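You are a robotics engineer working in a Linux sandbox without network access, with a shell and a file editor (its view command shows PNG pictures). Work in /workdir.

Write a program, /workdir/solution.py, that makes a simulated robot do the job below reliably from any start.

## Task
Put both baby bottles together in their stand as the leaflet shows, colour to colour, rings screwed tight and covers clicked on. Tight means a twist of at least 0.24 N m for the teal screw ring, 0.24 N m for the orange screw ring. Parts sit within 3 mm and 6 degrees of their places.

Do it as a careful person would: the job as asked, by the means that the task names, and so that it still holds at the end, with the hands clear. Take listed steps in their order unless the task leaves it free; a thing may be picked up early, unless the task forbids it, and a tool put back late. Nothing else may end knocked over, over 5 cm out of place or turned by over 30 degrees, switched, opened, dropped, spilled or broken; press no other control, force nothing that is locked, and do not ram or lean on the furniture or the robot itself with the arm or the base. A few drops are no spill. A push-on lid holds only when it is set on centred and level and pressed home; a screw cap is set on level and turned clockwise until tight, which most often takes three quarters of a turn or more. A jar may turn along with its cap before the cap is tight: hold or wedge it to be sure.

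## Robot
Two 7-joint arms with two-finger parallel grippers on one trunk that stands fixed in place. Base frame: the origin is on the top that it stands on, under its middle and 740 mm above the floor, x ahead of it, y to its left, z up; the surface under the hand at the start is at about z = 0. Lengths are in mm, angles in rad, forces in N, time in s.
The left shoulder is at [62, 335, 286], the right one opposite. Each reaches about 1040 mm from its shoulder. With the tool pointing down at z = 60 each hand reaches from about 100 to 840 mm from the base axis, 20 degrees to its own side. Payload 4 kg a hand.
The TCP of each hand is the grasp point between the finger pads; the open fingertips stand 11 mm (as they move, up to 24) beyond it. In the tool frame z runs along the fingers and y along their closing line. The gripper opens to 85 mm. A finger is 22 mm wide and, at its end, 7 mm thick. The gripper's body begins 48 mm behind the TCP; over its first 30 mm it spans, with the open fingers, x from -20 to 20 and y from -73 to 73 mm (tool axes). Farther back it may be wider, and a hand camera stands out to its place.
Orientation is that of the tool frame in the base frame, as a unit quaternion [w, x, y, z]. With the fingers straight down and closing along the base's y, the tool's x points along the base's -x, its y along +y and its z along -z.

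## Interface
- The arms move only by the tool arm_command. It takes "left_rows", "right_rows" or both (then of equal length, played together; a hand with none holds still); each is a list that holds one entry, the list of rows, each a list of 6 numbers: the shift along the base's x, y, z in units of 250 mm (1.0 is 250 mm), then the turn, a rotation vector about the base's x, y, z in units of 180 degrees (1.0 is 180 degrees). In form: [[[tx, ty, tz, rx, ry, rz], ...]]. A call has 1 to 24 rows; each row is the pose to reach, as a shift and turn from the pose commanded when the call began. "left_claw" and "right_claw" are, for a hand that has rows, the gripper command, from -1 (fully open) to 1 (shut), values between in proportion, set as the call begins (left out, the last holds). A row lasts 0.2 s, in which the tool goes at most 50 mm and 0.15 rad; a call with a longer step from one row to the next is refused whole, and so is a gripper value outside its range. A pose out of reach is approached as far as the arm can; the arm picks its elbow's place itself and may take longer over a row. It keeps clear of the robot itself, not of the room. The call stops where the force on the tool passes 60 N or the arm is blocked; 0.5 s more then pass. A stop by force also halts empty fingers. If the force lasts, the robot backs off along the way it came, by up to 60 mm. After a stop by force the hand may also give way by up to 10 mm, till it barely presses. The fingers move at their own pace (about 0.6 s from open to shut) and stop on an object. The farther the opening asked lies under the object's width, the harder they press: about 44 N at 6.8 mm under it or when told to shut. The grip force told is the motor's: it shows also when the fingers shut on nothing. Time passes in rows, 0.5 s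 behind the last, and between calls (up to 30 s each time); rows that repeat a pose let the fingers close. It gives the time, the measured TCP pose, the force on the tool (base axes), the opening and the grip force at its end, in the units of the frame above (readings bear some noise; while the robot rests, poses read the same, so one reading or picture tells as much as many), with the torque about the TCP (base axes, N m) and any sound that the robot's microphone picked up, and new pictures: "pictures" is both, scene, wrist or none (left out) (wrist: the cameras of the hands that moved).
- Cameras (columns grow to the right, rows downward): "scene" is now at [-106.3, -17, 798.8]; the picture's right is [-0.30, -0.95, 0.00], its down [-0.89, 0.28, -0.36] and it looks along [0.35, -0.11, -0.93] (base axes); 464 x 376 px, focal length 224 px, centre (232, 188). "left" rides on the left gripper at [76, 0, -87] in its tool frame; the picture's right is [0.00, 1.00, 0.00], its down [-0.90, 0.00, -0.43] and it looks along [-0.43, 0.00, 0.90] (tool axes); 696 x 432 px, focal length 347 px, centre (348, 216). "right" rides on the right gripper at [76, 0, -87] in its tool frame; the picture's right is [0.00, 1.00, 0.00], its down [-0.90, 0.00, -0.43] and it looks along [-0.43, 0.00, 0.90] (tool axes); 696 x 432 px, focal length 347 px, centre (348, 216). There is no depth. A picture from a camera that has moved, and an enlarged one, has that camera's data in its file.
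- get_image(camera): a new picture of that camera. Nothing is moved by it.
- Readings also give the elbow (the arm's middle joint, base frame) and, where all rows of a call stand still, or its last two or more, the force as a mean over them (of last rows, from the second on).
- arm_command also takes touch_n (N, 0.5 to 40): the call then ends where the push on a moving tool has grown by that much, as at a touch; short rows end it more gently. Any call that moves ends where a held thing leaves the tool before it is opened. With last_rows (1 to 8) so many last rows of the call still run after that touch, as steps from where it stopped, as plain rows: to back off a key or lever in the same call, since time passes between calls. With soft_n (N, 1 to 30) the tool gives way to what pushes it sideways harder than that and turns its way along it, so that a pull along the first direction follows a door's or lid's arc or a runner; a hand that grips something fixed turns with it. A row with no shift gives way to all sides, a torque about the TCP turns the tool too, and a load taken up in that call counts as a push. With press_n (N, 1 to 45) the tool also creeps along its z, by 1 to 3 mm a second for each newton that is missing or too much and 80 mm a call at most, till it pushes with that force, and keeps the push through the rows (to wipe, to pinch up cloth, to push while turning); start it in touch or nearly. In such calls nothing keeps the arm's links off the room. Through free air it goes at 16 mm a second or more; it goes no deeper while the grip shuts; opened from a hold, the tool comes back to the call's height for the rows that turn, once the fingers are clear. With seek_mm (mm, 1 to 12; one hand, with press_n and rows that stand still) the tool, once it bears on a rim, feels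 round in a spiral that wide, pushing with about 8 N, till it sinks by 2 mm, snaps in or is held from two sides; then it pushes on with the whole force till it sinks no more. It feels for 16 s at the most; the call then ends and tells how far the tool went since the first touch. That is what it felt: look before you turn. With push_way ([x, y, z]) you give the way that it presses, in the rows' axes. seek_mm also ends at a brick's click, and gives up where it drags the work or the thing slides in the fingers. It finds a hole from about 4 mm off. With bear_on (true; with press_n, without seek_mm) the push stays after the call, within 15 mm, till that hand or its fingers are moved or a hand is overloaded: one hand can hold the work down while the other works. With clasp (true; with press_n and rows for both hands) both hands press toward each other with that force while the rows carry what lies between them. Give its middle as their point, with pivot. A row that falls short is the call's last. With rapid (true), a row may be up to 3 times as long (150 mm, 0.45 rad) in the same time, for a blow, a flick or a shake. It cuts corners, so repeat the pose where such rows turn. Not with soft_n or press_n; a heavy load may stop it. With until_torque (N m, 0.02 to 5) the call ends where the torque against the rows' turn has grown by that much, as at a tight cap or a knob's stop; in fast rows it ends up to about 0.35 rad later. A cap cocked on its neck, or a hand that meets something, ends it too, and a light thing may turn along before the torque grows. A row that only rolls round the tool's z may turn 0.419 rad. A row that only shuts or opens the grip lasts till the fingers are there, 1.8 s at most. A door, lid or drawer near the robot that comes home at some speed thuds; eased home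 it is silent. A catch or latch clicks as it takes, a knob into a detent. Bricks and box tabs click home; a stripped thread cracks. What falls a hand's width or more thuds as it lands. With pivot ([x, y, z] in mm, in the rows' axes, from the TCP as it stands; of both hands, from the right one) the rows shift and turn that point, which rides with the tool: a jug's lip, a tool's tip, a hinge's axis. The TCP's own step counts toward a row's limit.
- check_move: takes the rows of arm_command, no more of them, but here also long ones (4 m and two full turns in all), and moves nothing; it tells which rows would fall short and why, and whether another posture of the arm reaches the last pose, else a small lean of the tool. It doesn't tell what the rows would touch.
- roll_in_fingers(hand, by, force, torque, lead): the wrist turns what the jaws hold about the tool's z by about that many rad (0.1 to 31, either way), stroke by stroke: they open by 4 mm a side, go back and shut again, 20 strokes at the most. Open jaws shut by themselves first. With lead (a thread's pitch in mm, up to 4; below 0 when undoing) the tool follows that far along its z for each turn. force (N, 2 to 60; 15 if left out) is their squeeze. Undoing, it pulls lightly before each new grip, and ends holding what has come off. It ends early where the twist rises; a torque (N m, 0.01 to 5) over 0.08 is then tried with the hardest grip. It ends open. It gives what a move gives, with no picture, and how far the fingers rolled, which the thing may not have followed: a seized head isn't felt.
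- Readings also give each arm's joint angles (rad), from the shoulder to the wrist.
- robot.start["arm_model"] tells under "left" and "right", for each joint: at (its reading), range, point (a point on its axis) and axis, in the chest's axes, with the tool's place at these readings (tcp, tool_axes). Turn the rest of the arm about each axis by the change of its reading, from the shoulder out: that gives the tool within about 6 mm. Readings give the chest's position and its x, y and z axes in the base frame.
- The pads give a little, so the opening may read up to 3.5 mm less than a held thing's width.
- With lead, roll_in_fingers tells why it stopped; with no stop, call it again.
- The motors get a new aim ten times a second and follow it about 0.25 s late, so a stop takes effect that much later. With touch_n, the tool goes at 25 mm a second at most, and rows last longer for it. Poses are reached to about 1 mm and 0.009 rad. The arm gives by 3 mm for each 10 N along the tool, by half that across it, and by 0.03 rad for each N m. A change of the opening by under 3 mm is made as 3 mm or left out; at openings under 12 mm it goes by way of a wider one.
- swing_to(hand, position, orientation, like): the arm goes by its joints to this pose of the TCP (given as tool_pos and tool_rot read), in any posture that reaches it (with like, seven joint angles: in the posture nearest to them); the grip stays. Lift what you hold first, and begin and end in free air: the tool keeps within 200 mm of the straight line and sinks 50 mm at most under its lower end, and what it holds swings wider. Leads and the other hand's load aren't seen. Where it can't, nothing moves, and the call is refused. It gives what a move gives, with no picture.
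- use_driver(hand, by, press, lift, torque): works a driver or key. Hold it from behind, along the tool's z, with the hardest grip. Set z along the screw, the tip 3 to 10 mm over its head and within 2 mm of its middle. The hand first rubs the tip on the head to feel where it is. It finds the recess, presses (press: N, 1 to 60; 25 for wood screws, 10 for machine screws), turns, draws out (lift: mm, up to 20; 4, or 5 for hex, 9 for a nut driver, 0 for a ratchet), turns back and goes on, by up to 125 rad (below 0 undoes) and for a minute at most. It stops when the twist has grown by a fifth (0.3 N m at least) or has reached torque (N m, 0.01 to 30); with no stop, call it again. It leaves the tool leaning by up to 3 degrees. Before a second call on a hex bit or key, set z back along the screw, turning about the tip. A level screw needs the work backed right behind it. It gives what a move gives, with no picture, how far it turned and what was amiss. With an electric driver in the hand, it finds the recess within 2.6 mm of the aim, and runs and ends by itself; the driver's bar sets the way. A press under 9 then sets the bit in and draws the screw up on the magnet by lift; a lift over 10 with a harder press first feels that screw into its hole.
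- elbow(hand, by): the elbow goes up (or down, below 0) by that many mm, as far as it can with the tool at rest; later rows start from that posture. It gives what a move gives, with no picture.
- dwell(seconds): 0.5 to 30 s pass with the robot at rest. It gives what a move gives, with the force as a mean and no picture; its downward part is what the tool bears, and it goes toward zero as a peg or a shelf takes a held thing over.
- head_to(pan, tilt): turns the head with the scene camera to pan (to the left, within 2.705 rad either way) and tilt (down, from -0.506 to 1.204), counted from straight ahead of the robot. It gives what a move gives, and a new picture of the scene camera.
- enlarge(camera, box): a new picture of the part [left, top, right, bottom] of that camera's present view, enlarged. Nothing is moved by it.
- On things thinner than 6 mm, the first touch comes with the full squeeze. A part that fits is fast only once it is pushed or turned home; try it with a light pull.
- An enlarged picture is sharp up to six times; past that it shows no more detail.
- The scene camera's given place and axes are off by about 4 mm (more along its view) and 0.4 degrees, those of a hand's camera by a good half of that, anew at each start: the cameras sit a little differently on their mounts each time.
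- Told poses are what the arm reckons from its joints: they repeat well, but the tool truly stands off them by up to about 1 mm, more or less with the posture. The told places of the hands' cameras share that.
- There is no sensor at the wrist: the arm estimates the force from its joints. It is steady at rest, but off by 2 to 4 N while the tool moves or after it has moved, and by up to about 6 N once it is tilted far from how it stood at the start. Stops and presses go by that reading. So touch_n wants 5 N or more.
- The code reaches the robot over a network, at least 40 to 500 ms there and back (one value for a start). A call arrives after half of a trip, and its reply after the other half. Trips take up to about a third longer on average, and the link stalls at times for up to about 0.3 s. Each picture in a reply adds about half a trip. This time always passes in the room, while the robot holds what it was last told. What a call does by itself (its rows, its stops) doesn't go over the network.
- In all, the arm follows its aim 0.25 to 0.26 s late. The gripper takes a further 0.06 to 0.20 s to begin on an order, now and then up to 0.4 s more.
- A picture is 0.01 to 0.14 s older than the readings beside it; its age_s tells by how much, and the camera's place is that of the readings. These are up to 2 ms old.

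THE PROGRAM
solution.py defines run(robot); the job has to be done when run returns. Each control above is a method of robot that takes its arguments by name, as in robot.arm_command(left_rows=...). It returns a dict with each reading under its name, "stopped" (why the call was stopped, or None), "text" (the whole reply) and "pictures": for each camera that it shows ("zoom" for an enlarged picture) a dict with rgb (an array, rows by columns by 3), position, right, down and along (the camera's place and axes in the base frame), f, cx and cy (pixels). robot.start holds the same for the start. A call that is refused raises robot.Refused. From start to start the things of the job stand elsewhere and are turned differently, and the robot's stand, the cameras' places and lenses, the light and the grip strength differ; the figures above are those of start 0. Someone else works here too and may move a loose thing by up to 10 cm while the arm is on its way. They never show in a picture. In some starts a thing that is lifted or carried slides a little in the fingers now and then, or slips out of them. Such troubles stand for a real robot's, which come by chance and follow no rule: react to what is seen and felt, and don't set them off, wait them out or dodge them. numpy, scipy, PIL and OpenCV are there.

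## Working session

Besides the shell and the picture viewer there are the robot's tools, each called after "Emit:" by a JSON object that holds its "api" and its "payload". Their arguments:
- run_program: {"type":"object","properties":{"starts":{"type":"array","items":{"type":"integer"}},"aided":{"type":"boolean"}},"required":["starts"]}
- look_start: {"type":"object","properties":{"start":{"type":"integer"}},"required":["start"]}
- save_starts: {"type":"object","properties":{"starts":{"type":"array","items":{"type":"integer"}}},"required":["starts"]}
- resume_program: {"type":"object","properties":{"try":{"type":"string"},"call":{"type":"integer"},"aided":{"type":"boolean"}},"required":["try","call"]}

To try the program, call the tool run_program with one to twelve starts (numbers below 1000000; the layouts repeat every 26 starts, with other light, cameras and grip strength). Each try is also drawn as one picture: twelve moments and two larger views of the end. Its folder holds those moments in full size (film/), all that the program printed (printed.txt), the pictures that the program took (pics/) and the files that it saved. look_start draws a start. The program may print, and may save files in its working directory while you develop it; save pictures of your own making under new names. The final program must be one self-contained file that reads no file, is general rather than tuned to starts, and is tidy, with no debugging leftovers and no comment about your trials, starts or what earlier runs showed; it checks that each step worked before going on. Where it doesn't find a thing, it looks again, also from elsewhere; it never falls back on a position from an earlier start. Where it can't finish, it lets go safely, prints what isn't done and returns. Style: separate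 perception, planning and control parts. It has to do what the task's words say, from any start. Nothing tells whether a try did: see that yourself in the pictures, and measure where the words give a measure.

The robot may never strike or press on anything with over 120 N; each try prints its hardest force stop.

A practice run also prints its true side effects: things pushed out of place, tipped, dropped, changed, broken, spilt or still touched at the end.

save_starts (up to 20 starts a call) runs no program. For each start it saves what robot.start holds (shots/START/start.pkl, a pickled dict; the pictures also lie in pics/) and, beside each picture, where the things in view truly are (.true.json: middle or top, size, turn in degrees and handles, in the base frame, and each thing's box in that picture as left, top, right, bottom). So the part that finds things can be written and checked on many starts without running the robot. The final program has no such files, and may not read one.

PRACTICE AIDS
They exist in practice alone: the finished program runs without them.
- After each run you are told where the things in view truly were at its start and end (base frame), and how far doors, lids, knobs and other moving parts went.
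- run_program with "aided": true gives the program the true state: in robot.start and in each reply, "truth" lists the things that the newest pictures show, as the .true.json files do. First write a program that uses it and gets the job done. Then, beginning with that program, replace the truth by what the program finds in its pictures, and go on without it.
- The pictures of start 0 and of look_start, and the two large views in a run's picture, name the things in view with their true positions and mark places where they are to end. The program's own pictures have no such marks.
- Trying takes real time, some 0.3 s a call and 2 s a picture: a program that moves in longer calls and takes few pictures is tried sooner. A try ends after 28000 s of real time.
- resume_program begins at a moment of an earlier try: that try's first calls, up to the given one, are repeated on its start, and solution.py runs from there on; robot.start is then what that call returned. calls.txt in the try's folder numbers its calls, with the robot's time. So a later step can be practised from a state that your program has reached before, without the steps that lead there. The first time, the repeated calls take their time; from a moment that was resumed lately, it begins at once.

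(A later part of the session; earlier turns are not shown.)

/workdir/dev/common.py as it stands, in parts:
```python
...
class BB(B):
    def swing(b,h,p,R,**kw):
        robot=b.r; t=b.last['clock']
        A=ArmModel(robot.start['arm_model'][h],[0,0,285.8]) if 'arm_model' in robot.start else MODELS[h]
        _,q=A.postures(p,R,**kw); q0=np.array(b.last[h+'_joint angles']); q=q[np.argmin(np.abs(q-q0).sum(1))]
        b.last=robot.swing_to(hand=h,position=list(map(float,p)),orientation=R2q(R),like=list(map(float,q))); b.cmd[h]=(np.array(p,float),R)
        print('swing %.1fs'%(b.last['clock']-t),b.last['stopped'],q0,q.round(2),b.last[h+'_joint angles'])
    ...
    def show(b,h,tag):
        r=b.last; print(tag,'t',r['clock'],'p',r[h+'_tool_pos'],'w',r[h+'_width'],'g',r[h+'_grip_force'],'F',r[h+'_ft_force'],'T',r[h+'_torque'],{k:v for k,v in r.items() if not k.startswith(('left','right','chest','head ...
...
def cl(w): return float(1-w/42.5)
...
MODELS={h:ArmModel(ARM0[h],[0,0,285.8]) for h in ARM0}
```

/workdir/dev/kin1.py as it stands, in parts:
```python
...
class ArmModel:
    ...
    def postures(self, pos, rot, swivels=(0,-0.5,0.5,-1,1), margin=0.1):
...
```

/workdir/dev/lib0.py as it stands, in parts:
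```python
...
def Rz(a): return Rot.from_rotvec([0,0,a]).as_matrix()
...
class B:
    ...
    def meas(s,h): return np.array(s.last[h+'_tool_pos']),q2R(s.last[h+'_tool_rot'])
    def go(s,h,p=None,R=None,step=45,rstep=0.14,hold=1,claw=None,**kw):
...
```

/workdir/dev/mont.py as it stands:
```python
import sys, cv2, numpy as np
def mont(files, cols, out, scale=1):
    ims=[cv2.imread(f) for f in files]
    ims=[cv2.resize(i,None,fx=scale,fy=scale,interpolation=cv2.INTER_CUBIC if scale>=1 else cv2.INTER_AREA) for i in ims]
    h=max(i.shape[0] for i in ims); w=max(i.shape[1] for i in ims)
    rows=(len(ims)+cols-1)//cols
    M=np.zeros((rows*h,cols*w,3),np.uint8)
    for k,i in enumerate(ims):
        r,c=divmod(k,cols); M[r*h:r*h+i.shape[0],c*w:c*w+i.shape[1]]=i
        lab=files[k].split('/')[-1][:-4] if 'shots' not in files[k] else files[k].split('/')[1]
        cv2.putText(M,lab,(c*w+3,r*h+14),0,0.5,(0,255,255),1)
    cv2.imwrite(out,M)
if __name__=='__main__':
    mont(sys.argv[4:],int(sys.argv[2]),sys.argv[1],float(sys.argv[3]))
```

```bash
cd /workdir; P=runs/010_start10/pics; ls $P/*.png | xargs -n1 basename | tr '\n' ' '; python3 dev/mont.py view/a.png 3 0.8 $(ls $P/*_right.png | sort | sed -n '2,6p;12p'); tail -3 runs/010_start10/calls.txt
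cat > dev/body.py <<'E'
def run(robot):
    b=BB(robot); h='right'
    def rep(tag):
        b.cmd[h]=b.meas(h); R=b.cmd[h][1]; b.show(h,tag+' %.2f'%np.arctan2(-R[1,0],-R[0,0])); print('  ',b.last['stopped'],[ (t['name'][:9],t['centre'],t['yaw']) for t in b.last.get('truth',[]) if 'teal s' in t['name'] or 'stand' in t['name']])
    def turn(a,n,**k):
        rows=[[0,0,0,0,0,-a*(i+1)/n/np.pi] for i in range(n)]
        b.last=robot.arm_command(right_rows=[rows],pictures='wrist',**k); rep('turn')
    for k in range(2):
        b.go(h,claw=cl(64),hold=3); p,R=b.meas(h); b.cmd[h]=(p,R)
        b.go(h,p+[0,0,5 if k==0 else 0],Rz(2.7)@R,rstep=0.149); b.go(h,None,Rz(2.7)@b.cmd[h][1],rstep=0.149,pictures='wrist'); rep('back')
        b.go(h,claw=1,hold=4); rep('grip')
        for i in range(7):
            turn(0.75,6,press_n=8)
E
cat dev/lib0.py dev/kin1.py dev/common.py dev/body.py > solution.py
```

```text
073_right.png 075_right.png 081_right.png 085_right.png 086_right.png 088_right.png 089_right.png 090_right.png 091_right.png 093_right.png 094_right.png 095_right.png 096_right.png 72 124.7 s arm_command
73 126.4 s arm_command
74 128.1 s arm_command
```

View /workdir/view/a.png

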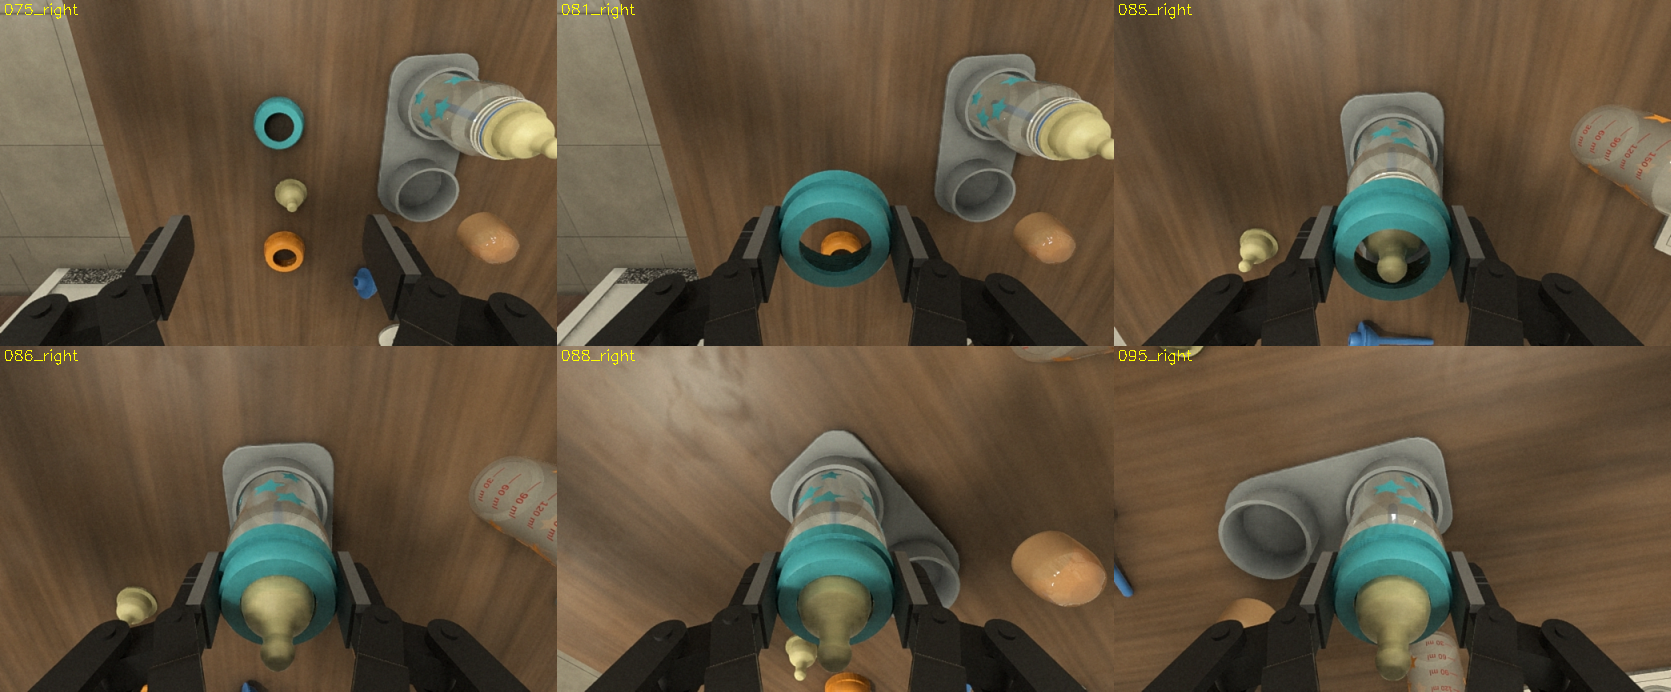

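Emit:
{"api": "resume_program", "payload": {"try": "runs/010_start10", "call": 74, "aided": true}}

```text
start 10: the program ran to its end; ended at 180 s after 22 calls; force stops 0; side effects: fb ring teal is still touched; picture: runs/011_start10/film.png
truly, at the start (base frame, mm): bottle stand middle [633.0, -60.0, 17.0], turned 3.0 degrees; teal star bottle middle [339.0, -102.0, 53.0], turned 89.0 degrees; vent tube middle [433.0, 38.0, 12.0], turned 42.0 degrees; bottle teat middle [696.0, -200.0, 18.0], turned 73.0 degrees; orange star bottle middle [579.0, 115.0, 53.0], turned -22.0 degrees; vent tube middle [834.0, -63.0, 12.0], turned -17.0 degrees; bottle teat middle [493.0, -132.0, 18.0], turned 29.0 degrees; teal screw ring middle [606.0, -221.0, 10.0], turned -96.0 degrees; teal bottle cover middle [196.0, -163.0, 24.0], turned -51.0 degrees; orange screw ring middle [779.0, -207.0, 10.0], turned 11.0 degrees; orange bottle cover middle [750.0, 40.0, 24.0], turned 55.0 degrees; bottle leaflet middle [484.0, 292.0, 133.0], turned 2.0 degrees; tube holder middle [240.0, -25.0, 33.0], turned -90.0 degrees
truly, at the end (base frame, mm): bottle stand middle [634.0, -60.0, 17.0], turned 3.0 degrees; teal star bottle middle [587.0, -62.0, 60.0], turned 47.0 degrees; vent tube middle [587.0, -62.0, 74.0], turned 99.0 degrees; bottle teat middle [696.0, -200.0, 18.0], turned 73.0 degrees; orange star bottle middle [579.0, 115.0, 53.0], turned -22.0 degrees; vent tube middle [834.0, -63.0, 12.0], turned -17.0 degrees; bottle teat middle [587.0, -62.0, 132.0], turned -14.0 degrees; teal screw ring middle [587.0, -62.0, 110.0], turned 56.0 degrees; teal bottle cover middle [196.0, -163.0, 24.0], turned -51.0 degrees; orange screw ring middle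 [779.0, -207.0, 10.0], turned 11.0 degrees; orange bottle cover middle [750.0, 40.0, 24.0], turned 55.0 degrees; tube holder middle [240.0, -25.0, 33.0], turned -90.0 degrees; bottle leaflet middle [484.0, 292.0, 133.0], turned 2.0 degrees; tube holder middle [960.0, -25.0, 33.0], turned -90.0 degrees
ttle st', [634.0, -60.0, 17.0], 3.0), ('teal star', [587.0, -62.0, 60.0], -62.0), ('teal scre', [587.0, -62.0, 111.0], -3.0)]
SHORT ['clock: 160.2', "right joints allow a turn about the tool's z of: [3.491, -3.84]", 'head pan, tilt: [-0.154, 0.871]', 'hardest press of base, trunk or arm so far: 45 N', 'stops so far: 1']
back -0.05 t 164.8 p [585.1, -62.3, 114.2] w 64.7 g 0.0 F [-0.3, -0.5, -0.4] T [-0.05, 0.0, -0.05] {}
   None [('bottle st', [634.0, -60.0, 17.0], 3.0), ('teal star', [587.0, -62.0, 61.0], -62.0), ('teal scre', [587.0, -62.0, 111.0], -4.0)]
grip -0.05 t 166.7 p [585.0, -62.3, 115.5] w 52.8 g 34.8 F [-0.4, -0.5, 1.3] T [-0.15, -0.09, -0.06] {}
   None [('bottle st', [634.0, -60.0, 17.0], 3.0), ('teal star', [587.0, -63.0, 60.0], -62.0), ('teal scre', [587.0, -63.0, 111.0], -4.0)]
turn -0.80 t 168.5 p [585.5, -61.4, 115.3] w 52.8 g 35.1 F [0.2, 0.8, 7.4] T [-0.09, -0.05, -0.03] {}
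   None [('bottle st', [634.0, -60.0, 17.0], 3.0), ('teal star', [587.0, -63.0, 60.0], -104.0), ('teal scre', [587.0, -63.0, 111.0], -47.0)]
turn -1.55 t 170.3 p [585.6, -61.6, 115.3] w 52.8 g 34.1 F [-0.7, 2.3, 4.9] T [-0.16, -0.29, -0.01] {}
   None [('bottle st', [634.0, -60.0, 17.0], 3.0), ('teal star', [586.0, -64.0, 61.0], -144.0), ('teal scre', [586.0, -64.0, 111.0], -89.0)]
turn -2.30 t 172.3 p [586.2, -61.7, 114.8] w 52.8 g 35.0 F [-1.3, -0.1, 8.9] T [-0.1, 0.02, 0.02] {}
   None [('bottle st', [634.0, -60.0, 17.0], 3.0), ('teal star', [585.0, -64.0, 60.0], -171.0), ('teal scre', [585.0, -63.0, 110.0], -132.0)]
turn -3.05 t 174.1 p [587.0, -62.0, 114.3] w 52.8 g 34.9 F [0.2, 0.4, 7.0] T [-0.25, -0.15, 0.16] {}
   None [('bottle st', [634.0, -60.0, 17.0], 3.0), ('teal star', [586.0, -63.0, 60.0], 173.0), ('teal scre', [586.0, -63.0, 110.0], -175.0)]
turn 2.48 t 176.0 p [586.8, -62.5, 114.3] w 52.8 g 34.5 F [0.1, -0.4, 6.5] T [-0.06, -0.2, -0.15] {}
   None [('bottle st', [634.0, -60.0, 17.0], 3.0), ('teal star', [586.0, -62.0, 60.0], 133.0), ('teal scre', [586.0, -62.0, 110.0], 142.0)]
turn 1.73 t 178.1 p [587.1, -62.5, 114.3] w 52.8 g 34.6 F [-0.3, 1.7, 6.4] T [-0.42, -0.01, -0.07] {}
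   None [('bottle st', [634.0, -60.0, 17.0], 3.0), ('teal star', [587.0, -62.0, 60.0], 90.0), ('teal scre', [587.0, -62.0, 110.0], 99.0)]
turn 0.99 t 179.9 p [586.6, -61.9, 114.2] w 52.8 g 35.4 F [-1.6, -0.5, 9.7] T [-0.09, -0.29, -0.07] {}
   None [('bottle st', [634.0, -60.0, 17.0], 3.0), ('teal star', [587.0, -62.0, 60.0], 47.0), ('teal scre', [587.0, -62.0, 110.0], 56.0)]
```

```bash
cd /workdir; head -20 runs/011_start10/printed.txt | cut -c1-200
```

```text
SHORT ['clock: 134.1', "right joints allow a turn about the tool's z of: [3.316, -3.84]", 'head pan, tilt: [-0.154, 0.871]', 'hardest press of base, trunk or arm so far: 45 N', 'stops so far: 1']
back -0.20 t 138.7 p [585.1, -62.0, 122.4] w 64.0 g 0.0 F [-0.2, 0.4, 1.1] T [-0.31, -0.03, -0.12] {}
   None [('bottle st', [633.0, -60.0, 17.0], 3.0), ('teal star', [587.0, -63.0, 61.0], 67.0), ('teal scre', [587.0, -63.0, 113.0], -62.0)]
grip -0.20 t 140.6 p [584.9, -62.6, 122.7] w 52.8 g 34.8 F [-0.6, 1.5, 1.0] T [-0.21, -0.01, -0.06] {}
   None [('bottle st', [633.0, -60.0, 17.0], 3.0), ('teal star', [586.0, -64.0, 61.0], 67.0), ('teal scre', [586.0, -64.0, 113.0], -62.0)]
turn -0.95 t 142.4 p [585.6, -61.4, 122.0] w 52.8 g 34.3 F [-0.8, 1.0, 6.4] T [0.04, -0.2, -0.01] {}
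   None [('bottle st', [634.0, -60.0, 17.0], 3.0), ('teal star', [587.0, -63.0, 60.0], 60.0), ('teal scre', [587.0, -63.0, 112.0], -105.0)]
turn -1.70 t 144.2 p [586.2, -61.4, 121.7] w 52.8 g 34.5 F [-0.4, 1.6, 6.8] T [-0.2, -0.25, 0.2] {}
   None [('bottle st', [634.0, -60.0, 17.0], 3.0), ('teal star', [586.0, -63.0, 60.0], 59.0), ('teal scre', [586.0, -63.0, 112.0], -149.0)]
turn -2.45 t 146.1 p [586.7, -62.1, 121.4] w 52.8 g 35.0 F [0.6, 1.5, 6.7] T [-0.3, -0.13, 0.06] {}
   None [('bottle st', [634.0, -60.0, 17.0], 3.0), ('teal star', [586.0, -63.0, 60.0], 58.0), ('teal scre', [586.0, -64.0, 111.0], 169.0)]
turn 3.08 t 148.0 p [587.4, -62.9, 120.9] w 52.8 g 34.7 F [-0.3, 0.7, 7.5] T [-0.52, -0.1, -0.16] {}
   None [('bottle st', [634.0, -60.0, 17.0], 3.0), ('teal star', [586.0, -63.0, 60.0], 54.0), ('teal scre', [586.0, -64.0, 111.0], 126.0)]
turn 2.33 t 149.8 p [586.7, -63.5, 120.8] w 52.8 g 34.9 F [-0.8, 0.7, 6.6] T [-0.34, -0.12, 0.23] {}
   None [('bottle st', [633.0, -60.0, 17.0], 3.0), ('teal star', [586.0, -63.0, 60.0], 22.0), ('teal scre', [586.0, -63.0, 111.0], 82.0)]
turn 1.58 t 151.7 p [586.5, -63.4, 120.7] w 52.8 g 34.3 F [-1.3, -0.7, 9.6] T [-0.05, 0.21, 0.22] {}
   None [('bottle st', [633.0, -60.0, 17.0], 3.0), ('teal star', [587.0, -63.0, 60.0], -20.0), ('teal scre', [587.0, -63.0, 111.0], 40.0)]
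turn 0.83 t 153.6 p [586.4, -62.5, 120.4] w 52.8 g 35.1 F [-1.8, 0.4, 7.6] T [-0.34, -0.4, -0.02] {}
   None [('bottle st', [634.0, -60.0, 17.0], 3.0), ('teal star', [587.0, -62.0, 60.0], -62.0), ('teal scre', [587.0, -62.0, 111.0], -3.0)]
SHORT ['clock: 160.2', "right joints allow a turn about the tool's z of: [3.491, -3.84]", 'head pan, tilt: [-0.154, 0.871]', 'hardest press of base, trunk or arm so far: 45 N', 'stops so far: 1']
```

```bash
cd /workdir
cat > dev/body.py <<'E'
def run(robot):
    b=BB(robot); h='right'
    def rep(tag):
        b.cmd[h]=b.meas(h); R=b.cmd[h][1]; b.show(h,tag+' %.2f'%np.arctan2(-R[1,0],-R[0,0])); print('  ',b.last['stopped'],[ (t['name'][:9],t['centre'],t['yaw']) for t in b.last.get('truth',[]) if 'teal s' in t['name'] or 'stand' in t['name']])
    def turn(a,n,**k):
        rows=[[0,0,0,0,0,-a*(i+1)/n/np.pi] for i in range(n)]
        b.last=robot.arm_command(right_rows=[rows],pictures='wrist',**k); rep('turn')
    def tq():
        T=[robot.dwell(seconds=0.5)[h+'_torque'][2] for i in range(4)]; print('   Tz',T,np.mean(T).round(3))
    b.go(h,claw=cl(64),hold=3); rep('open'); p,R=b.meas(h)
    b.go(h,[586,-62.5,120],Rz(2.7)@R,rstep=0.149); b.go(h,None,Rz(2.7)@b.cmd[h][1],rstep=0.149,pictures='wrist'); rep('back')
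    b.go(h,claw=1,hold=4); rep('grip'); tq()
    for P in (20,30,40):
        turn(0,5,press_n=P)
        turn(0.6,8,press_n=P); tq()
        turn(0.6,8,press_n=P); tq()
    print(b.last['text'])
    print(robot.dwell(seconds=2)['text'])
    b.go(h,claw=cl(64),hold=3,pictures='wrist'); rep('open'); tq()
E
cat dev/lib0.py dev/kin1.py dev/common.py dev/body.py > solution.py
```

```text
(no output)
```

Emit:
{"api": "resume_program", "payload": {"try": "runs/011_start10", "call": 96, "aided": true}}

```text
start 10: the program ran to its end; ended at 253 s after 47 calls; force stops 0; side effects: none; picture: runs/012_start10/film.png
truly, at the start (base frame, mm): bottle stand middle [633.0, -60.0, 17.0], turned 3.0 degrees; teal star bottle middle [339.0, -102.0, 53.0], turned 89.0 degrees; vent tube middle [433.0, 38.0, 12.0], turned 42.0 degrees; bottle teat middle [696.0, -200.0, 18.0], turned 73.0 degrees; orange star bottle middle [579.0, 115.0, 53.0], turned -22.0 degrees; vent tube middle [834.0, -63.0, 12.0], turned -17.0 degrees; bottle teat middle [493.0, -132.0, 18.0], turned 29.0 degrees; teal screw ring middle [606.0, -221.0, 10.0], turned -96.0 degrees; teal bottle cover middle [196.0, -163.0, 24.0], turned -51.0 degrees; orange screw ring middle [779.0, -207.0, 10.0], turned 11.0 degrees; orange bottle cover middle [750.0, 40.0, 24.0], turned 55.0 degrees; bottle leaflet middle [484.0, 292.0, 133.0], turned 2.0 degrees; tube holder middle [240.0, -25.0, 33.0], turned -90.0 degrees
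truly, at the end (base frame, mm): bottle stand middle [635.0, -59.0, 17.0], turned 3.0 degrees; teal star bottle middle [588.0, -61.0, 61.0], turned -154.0 degrees; vent tube middle [588.0, -61.0, 74.0], turned -101.0 degrees; bottle teat middle [696.0, -200.0, 18.0], turned 73.0 degrees; orange star bottle middle [579.0, 115.0, 53.0], turned -22.0 degrees; bottle teat middle [588.0, -61.0, 133.0], turned 146.0 degrees; teal screw ring middle [588.0, -61.0, 111.0], turned -145.0 degrees; teal bottle cover middle [196.0, -163.0, 24.0], turned -51.0 degrees; orange screw ring middle [779.0, -207.0, 10.0], turned 11.0 degrees; orange bottle cover middle [750.0, 40.0, 24.0], turned 55.0 degrees; bottle leaflet middle [484.0, 292.0, 133.0], turned 2.0 degrees; tube holder middle [240.0, -25.0, 33.0], turned -90.0 degrees; tube holder middle [960.0, -25.0, 33.0], turned -90.0 degrees
bottle st', [634.0, -60.0, 17.0], 3.0), ('teal star', [588.0, -61.0, 58.0], -119.0), ('teal scre', [589.0, -62.0, 108.0], -110.0)]
   Tz [0.0, -0.03, -0.03, -0.04] -0.025
turn 2.79 t 238.1 p [589.4, -61.7, 107.4] w 52.1 g 34.2 F [-9.3, -4.3, 41.4] T [-0.54, -0.14, 0.28] {}
   None [('bottle st', [634.0, -60.0, 17.0], 3.0), ('teal star', [588.0, -61.0, 58.0], -153.0), ('teal scre', [588.0, -62.0, 108.0], -145.0)]
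   Tz [0.15, 0.12, 0.13, 0.1] 0.125
clock: 238.1
left_tool_pos: [379.9, 249.7, 430.4]
left_tool_rot: [-0.003, -0.001, 1.0, 0.001]
left_ft_force: [0.1, -0.2, 0.4]
left_torque: [0.06, 0.07, 0.06]
left_width: 85.1
left_grip_force: 0.0
left_joint angles: [0.764, 0.038, 0.555, 1.431, -0.019, 1.686, 2.929]
left_elbow: [78.1, 320.9, 706.0]
right_tool_pos: [589.4, -61.7, 107.4]
right_tool_rot: [-0.006, 0.985, -0.174, 0.01]
right_ft_force: [-9.3, -4.3, 41.4]
right_torque: [-0.54, -0.14, 0.28]
right_width: 52.1
right_grip_force: 34.2
right_joint angles: [0.445, 0.836, -0.045, 1.241, 0.04, 1.044, -0.846]
right_elbow: [344.1, -200.9, 567.8]
right joints allow a turn about the tool's z of: [2.793, -4.538]
chest position: [-0.2, 0.0, 285.9]
chest axes: [[1.0, 0.0, 0.0008], [0.0, 1.0, -0.0001], [-0.0008, 0.0001, 1.0]]
head pan, tilt: [-0.154, 0.871]
hardest press of base, trunk or arm so far: 45 N
stops so far: 1
clock: 245.2
left_tool_pos: [379.9, 249.7, 430.4]
left_tool_rot: [-0.003, -0.001, 1.0, 0.001]
left_ft_force: [0.1, -0.2, 0.4]
left_mean force: [0.08, -0.2, 0.42]
left_torque: [0.06, 0.1, 0.06]
left_width: 85.1
left_grip_force: 0.0
left_joint angles: [0.764, 0.038, 0.555, 1.431, -0.019, 1.686, 2.929]
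left_elbow: [78.1, 320.9, 706.0]
right_tool_pos: [590.2, -61.0, 107.4]
right_tool_rot: [-0.004, 0.984, -0.18, 0.012]
right_ft_force: [-6.2, -2.1, 39.8]
right_mean force: [-7.23, -3.33, 39.89]
right_torque: [-0.83, -0.1, 0.01]
right_width: 52.1
right_grip_force: 33.7
right_joint angles: [0.452, 0.838, -0.038, 1.237, 0.044, 1.045, -0.859]
right_elbow: [343.0, -198.2, 567.9]
chest position: [-0.2, 0.0, 285.9]
chest axes: [[1.0, 0.0, 0.0008], [0.0, 1.0, -0.0001], [-0.0008, 0.0001, 1.0]]
head pan, tilt: [-0.154, 0.871]
hardest press of base, trunk or arm so far: 45 N
stops so far: 1
open 2.78 t 248.2 p [590.1, -61.3, 111.3] w 64.0 g 0.1 F [-0.5, 0.5, -0.1] T [-0.28, -0.25, -0.18] {}
   None [('bottle st', [635.0, -59.0, 17.0], 3.0), ('teal star', [588.0, -61.0, 61.0], -154.0), ('teal scre', [588.0, -61.0, 111.0], -145.0)]
   Tz [-0.18, -0.19, -0.18, -0.18] -0.182
```

```bash
cd /workdir; grep -v '^left_\|^chest' runs/012_start10/printed.txt | head -42 | cut -c1-170
```

```text
open 0.99 t 182.0 p [586.3, -62.1, 113.9] w 64.4 g 0.1 F [-0.6, 0.5, 0.9] T [-0.16, -0.26, 0.09] {}
   None [('bottle st', [634.0, -60.0, 17.0], 3.0), ('teal star', [587.0, -62.0, 61.0], 47.0), ('teal scre', [587.0, -62.0, 111.0], 56.0)]
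SHORT ['clock: 186.6', "right joints allow a turn about the tool's z of: [3.665, -3.665]", 'head pan, tilt: [-0.154, 0.871]', 'hardest press of base, trunk or arm so far:
back 0.10 t 191.2 p [584.9, -63.1, 114.4] w 64.4 g 0.0 F [-1.3, 1.0, -0.7] T [-0.36, -0.05, 0.01] {}
   None [('bottle st', [634.0, -60.0, 17.0], 3.0), ('teal star', [587.0, -62.0, 61.0], 47.0), ('teal scre', [587.0, -62.0, 111.0], 56.0)]
grip 0.10 t 193.1 p [584.9, -62.9, 114.8] w 52.5 g 34.9 F [-1.4, 1.1, -0.9] T [-0.36, -0.13, -0.03] {}
   None [('bottle st', [634.0, -60.0, 17.0], 3.0), ('teal star', [587.0, -63.0, 61.0], 48.0), ('teal scre', [587.0, -64.0, 111.0], 57.0)]
   Tz [-0.03, -0.02, -0.03, -0.03] -0.028
turn 0.10 t 199.1 p [585.9, -61.7, 111.4] w 52.1 g 34.4 F [-5.6, -2.1, 18.7] T [-0.1, -0.27, -0.01] {}
   None [('bottle st', [634.0, -60.0, 17.0], 3.0), ('teal star', [588.0, -62.0, 60.0], 48.0), ('teal scre', [588.0, -62.0, 110.0], 59.0)]
turn -0.49 t 201.3 p [585.6, -60.8, 110.5] w 52.1 g 34.0 F [-3.1, -0.7, 20.5] T [-0.03, -0.04, -0.05] {}
   None [('bottle st', [634.0, -60.0, 17.0], 3.0), ('teal star', [587.0, -62.0, 60.0], 17.0), ('teal scre', [587.0, -62.0, 110.0], 26.0)]
   Tz [-0.11, -0.13, -0.13, -0.11] -0.12
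turn -1.10 t 208.0 p [586.6, -60.9, 110.7] w 52.1 g 34.6 F [-1.6, 0.5, 17.5] T [-0.44, -0.06, 0.2] {}
   None [('bottle st', [634.0, -60.0, 17.0], 3.0), ('teal star', [587.0, -62.0, 60.0], -18.0), ('teal scre', [587.0, -63.0, 109.0], -9.0)]
   Tz [0.13, 0.13, 0.13, 0.13] 0.13
turn -1.11 t 214.2 p [586.7, -60.3, 109.8] w 52.1 g 34.8 F [-6.2, -1.7, 30.8] T [-0.45, 0.22, -0.02] {}
   None [('bottle st', [634.0, -60.0, 17.0], 3.0), ('teal star', [588.0, -62.0, 59.0], -18.0), ('teal scre', [588.0, -62.0, 109.0], -9.0)]
turn -1.69 t 216.4 p [587.3, -59.6, 109.4] w 52.1 g 33.9 F [-4.2, -1.0, 28.6] T [-0.25, 0.15, 0.22] {}
   None [('bottle st', [634.0, -60.0, 17.0], 3.0), ('teal star', [587.0, -62.0, 59.0], -51.0), ('teal scre', [587.0, -62.0, 109.0], -42.0)]
   Tz [0.07, 0.06, 0.05, 0.06] 0.06
turn -2.29 t 223.1 p [588.2, -59.7, 109.3] w 52.1 g 33.7 F [-3.4, -1.1, 29.8] T [-0.29, 0.21, 0.18] {}
   None [('bottle st', [634.0, -60.0, 17.0], 3.0), ('teal star', [588.0, -61.0, 59.0], -85.0), ('teal scre', [588.0, -61.0, 109.0], -76.0)]
   Tz [0.06, 0.06, 0.04, 0.05] 0.053
turn -2.30 t 229.2 p [588.8, -59.5, 108.8] w 52.1 g 33.7 F [-7.7, -3.5, 40.1] T [-0.25, 0.29, 0.02] {}
   None [('bottle st', [634.0, -60.0, 17.0], 3.0), ('teal star', [588.0, -61.0, 59.0], -86.0), ('teal scre', [588.0, -61.0, 108.0], -77.0)]
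turn -2.89 t 231.4 p [589.9, -60.9, 107.9] w 52.1 g 33.8 F [-5.8, -2.5, 38.6] T [-0.21, 0.02, 0.14] {}
   None [('bottle st', [634.0, -60.0, 17.0], 3.0), ('teal star', [588.0, -61.0, 58.0], -119.0), ('teal scre', [589.0, -62.0, 108.0], -110.0)]
   Tz [0.0, -0.03, -0.03, -0.04] -0.025
turn 2.79 t 238.1 p [589.4, -61.7, 107.4] w 52.1 g 34.2 F [-9.3, -4.3, 41.4] T [-0.54, -0.14, 0.28] {}
   None [('bottle st', [634.0, -60.0, 17.0], 3.0), ('teal star', [588.0, -61.0, 58.0], -153.0), ('teal scre', [588.0, -62.0, 108.0], -145.0)]
   Tz [0.15, 0.12, 0.13, 0.1] 0.125
clock: 238.1
right_tool_pos: [589.4, -61.7, 107.4]
right_tool_rot: [-0.006, 0.985, -0.174, 0.01]
right_ft_force: [-9.3, -4.3, 41.4]
right_torque: [-0.54, -0.14, 0.28]
right_width: 52.1
right_grip_force: 34.2
right_joint angles: [0.445, 0.836, -0.045, 1.241, 0.04, 1.044, -0.846]
right_elbow: [344.1, -200.9, 567.8]
right joints allow a turn about the tool's z of: [2.793, -4.538]
```

```bash
cd /workdir; cat > dev/body.py <<'E'
def run(robot):
    b=BB(robot); h='right'
    def rep(tag):
        b.cmd[h]=b.meas(h); R=b.cmd[h][1]; r=b.last; T={t['name'][:9]:t for t in b.last.get('truth',[])}
        print(tag,'%.2f'%np.arctan2(-R[1,0],-R[0,0]),r['right_tool_pos'],'F',r['right_ft_force'][2],'Tr',r['right_torque'][2],'Tl',r['left_torque'][2],r['left_ft_force'],[(T[k]['centre'][2],T[k]['yaw']) for k in('teal star','teal scre') if k in T],r['stopped'] or '',[l for l in r['text'].split('\n') if not l.startswith(('left','right','chest','head','clock','hardest','stops so'))])
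    def turn(a,n,dz=0,**k):
        rows=[[0,0,dz*(i+1)/n/250,0,0,-a*(i+1)/n/np.pi] for i in range(n)]
        b.last=robot.arm_command(right_rows=[rows],pictures='wrist',**k); rep('turn')
    def back():
        b.go(h,claw=cl(64),hold=3); rep('open')
        for k in range(2):
            p,R=b.meas(h); b.cmd[h]=(p,R)
            b.go(h,[586,-62.5,121.5],Rz(2.6)@R,rstep=0.149); rep('back')
        b.go(h,[586,-62.5,121.5],hold=3); rep('back')
        b.go(h,claw=1,hold=4); rep('grip')
    az=np.radians(-36); pit=np.radians(6); u=np.array([np.cos(az),np.sin(az),0])
    zt=u*np.cos(pit)-Z*np.sin(pit); xt=u*np.sin(pit)+Z*np.cos(pit); R=np.c_[xt,np.cross(zt,xt),zt]
    p=np.array([586.5,-62.5,62])-zt*10
    b.go(h,claw=cl(64),hold=3); rep('open')
    b.go('left',[400,60,330]); b.swing('left',p-zt*90+[0,0,130],R); b.go('left',p-zt*70); b.go('left',p,step=15,hold=2,pictures='both'); b.show('left','at')
    b.go('left',claw=cl(47),hold=5); b.show('left','hold')
    back()
    turn(3.5,24,-2.2)
    for i in range(7): turn(0.25,3,-0.16)
    back()
    for i in range(18): turn(0.25,3,-0.16)
    b.go(h,claw=cl(64),hold=3); rep('open')
E
cat dev/lib0.py dev/kin1.py dev/common.py dev/body.py > solution.py
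```

```text
(no output)
```

Emit:
{"api": "resume_program", "payload": {"try": "runs/010_start10", "call": 74, "aided": true}}

```text
start 10: the program crashed; ended at 132 s after 2 calls; force stops 0; side effects: none; picture: runs/013_start10/film.png
truly, at the start (base frame, mm): bottle stand middle [633.0, -60.0, 17.0], turned 3.0 degrees; teal star bottle middle [339.0, -102.0, 53.0], turned 89.0 degrees; vent tube middle [433.0, 38.0, 12.0], turned 42.0 degrees; bottle teat middle [696.0, -200.0, 18.0], turned 73.0 degrees; orange star bottle middle [579.0, 115.0, 53.0], turned -22.0 degrees; vent tube middle [834.0, -63.0, 12.0], turned -17.0 degrees; bottle teat middle [493.0, -132.0, 18.0], turned 29.0 degrees; teal screw ring middle [606.0, -221.0, 10.0], turned -96.0 degrees; teal bottle cover middle [196.0, -163.0, 24.0], turned -51.0 degrees; orange screw ring middle [779.0, -207.0, 10.0], turned 11.0 degrees; orange bottle cover middle [750.0, 40.0, 24.0], turned 55.0 degrees; bottle leaflet middle [484.0, 292.0, 133.0], turned 2.0 degrees; tube holder middle [240.0, -25.0, 33.0], turned -90.0 degrees
truly, at the end (base frame, mm): bottle stand middle [633.0, -60.0, 17.0], turned 3.0 degrees; teal star bottle middle [587.0, -63.0, 61.0], turned 67.0 degrees; vent tube middle [587.0, -64.0, 75.0], turned 120.0 degrees; bottle teat middle [696.0, -200.0, 18.0], turned 73.0 degrees; orange star bottle middle [579.0, 115.0, 53.0], turned -22.0 degrees; vent tube middle [834.0, -63.0, 12.0], turned -17.0 degrees; bottle teat middle [586.0, -64.0, 134.0], turned 7.0 degrees; teal screw ring middle [587.0, -63.0, 113.0], turned -62.0 degrees; teal bottle cover middle [196.0, -163.0, 24.0], turned -51.0 degrees; orange screw ring middle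 [779.0, -207.0, 10.0], turned 11.0 degrees; orange bottle cover middle [750.0, 40.0, 24.0], turned 55.0 degrees; bottle leaflet middle [484.0, 292.0, 133.0], turned 2.0 degrees; tube holder middle [240.0, -25.0, 33.0], turned -90.0 degrees; tube holder middle [960.0, -25.0, 33.0], turned -90.0 degrees
open 0.68 [586.6, -62.1, 123.1] F -0.3 Tr 0.13 Tl 0.06 [0.2, -0.3, 0.4] [(61.0, 67.0), (113.0, -62.0)]  []
Traceback (most recent call last):
  File "solution.py", line 159, in run
    b.go('left',[400,60,330]); b.swing('left',p-zt*90+[0,0,130],R); b.go('left',p-zt*70); b.go('left',p,step=15,hold=2,pictures='both'); b.show('left','at')
                               ~~~~~~~^^^^^^^^^^^^^^^^^^^^^^^^^^^^
  File "solution.py", line 119, in swing
    _,q=A.postures(p,R,**kw); q0=np.array(b.last[h+'_joint angles']); q=q[np.argmin(np.abs(q-q0).sum(1))]
                                                                          ~~~~~~~~~^^^^^^^^^^^^^^^^^^^^^
ValueError: attempt to get argmin of an empty sequence
```

```bash
cd /workdir; grep -v '^left_\|^chest' runs/013_start10/printed.txt | head -22 | cut -c1-170
```

```text
open 0.68 [586.6, -62.1, 123.1] F -0.3 Tr 0.13 Tl 0.06 [0.2, -0.3, 0.4] [(61.0, 67.0), (113.0, -62.0)]  []
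Traceback (most recent call last):
  File "solution.py", line 159, in run
    b.go('left',[400,60,330]); b.swing('left',p-zt*90+[0,0,130],R); b.go('left',p-zt*70); b.go('left',p,step=15,hold=2,pictures='both'); b.show('left','at')
                               ~~~~~~~^^^^^^^^^^^^^^^^^^^^^^^^^^^^
  File "solution.py", line 119, in swing
    _,q=A.postures(p,R,**kw); q0=np.array(b.last[h+'_joint angles']); q=q[np.argmin(np.abs(q-q0).sum(1))]
                                                                          ~~~~~~~~~^^^^^^^^^^^^^^^^^^^^^
ValueError: attempt to get argmin of an empty sequence
```

```bash
cd /workdir; cat > dev/t.py <<'E'
exec(open('dev/lib0.py').read()); exec(open('dev/kin1.py').read()); exec(open('dev/common.py').read())
np.set_printoptions(precision=2,suppress=True,linewidth=150)
A=MODELS['left']
for az in (-10,-20,-30,-40):
  for pit in (6,12):
    a=np.radians(az); t=np.radians(pit); u=np.array([np.cos(a),np.sin(a),0])
    zt=u*np.cos(t)-Z*np.sin(t); xt=u*np.sin(t)+Z*np.cos(t); R=np.c_[xt,np.cross(zt,xt),zt]
    p=np.array([586.5,-62.5,62])-zt*10
    print(az,pit,[len(A.postures(x,R,margin=0.03)[1]) for x in (p,p-zt*55,p-zt*55+[0,0,60],p-zt*55+[0,0,130])],A.postures(p,R,swivels=(0,))[1][:1])
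E
python3 dev/t.py
```

```text
-10 6 [17, 13, 13, 13] [[ 1.    1.27  0.    1.88 -0.83 -1.47 -0.01]]
-10 12 [17, 13, 15, 18] [[ 0.99  1.19  0.    1.91 -0.83 -1.33  0.03]]
-20 6 [15, 14, 13, 17] [[ 0.89  1.28  0.    1.99 -0.54 -1.57 -0.07]]
-20 12 [16, 18, 17, 17] [[ 0.88  1.19  0.    2.02 -0.53 -1.42 -0.04]]
-30 6 [13, 13, 12, 14] [[ 0.75  1.29  0.    2.05 -0.22 -1.66 -0.04]]
-30 12 [12, 12, 14, 12] [[ 0.74  1.2   0.    2.08 -0.21 -1.5  -0.03]]
-40 6 [13, 15, 15, 12] [[ 0.58  1.29  0.    2.06  0.11 -1.67  0.02]]
-40 12 [11, 14, 12, 12] [[ 0.59  1.2   0.    2.09  0.11 -1.51  0.02]]
```

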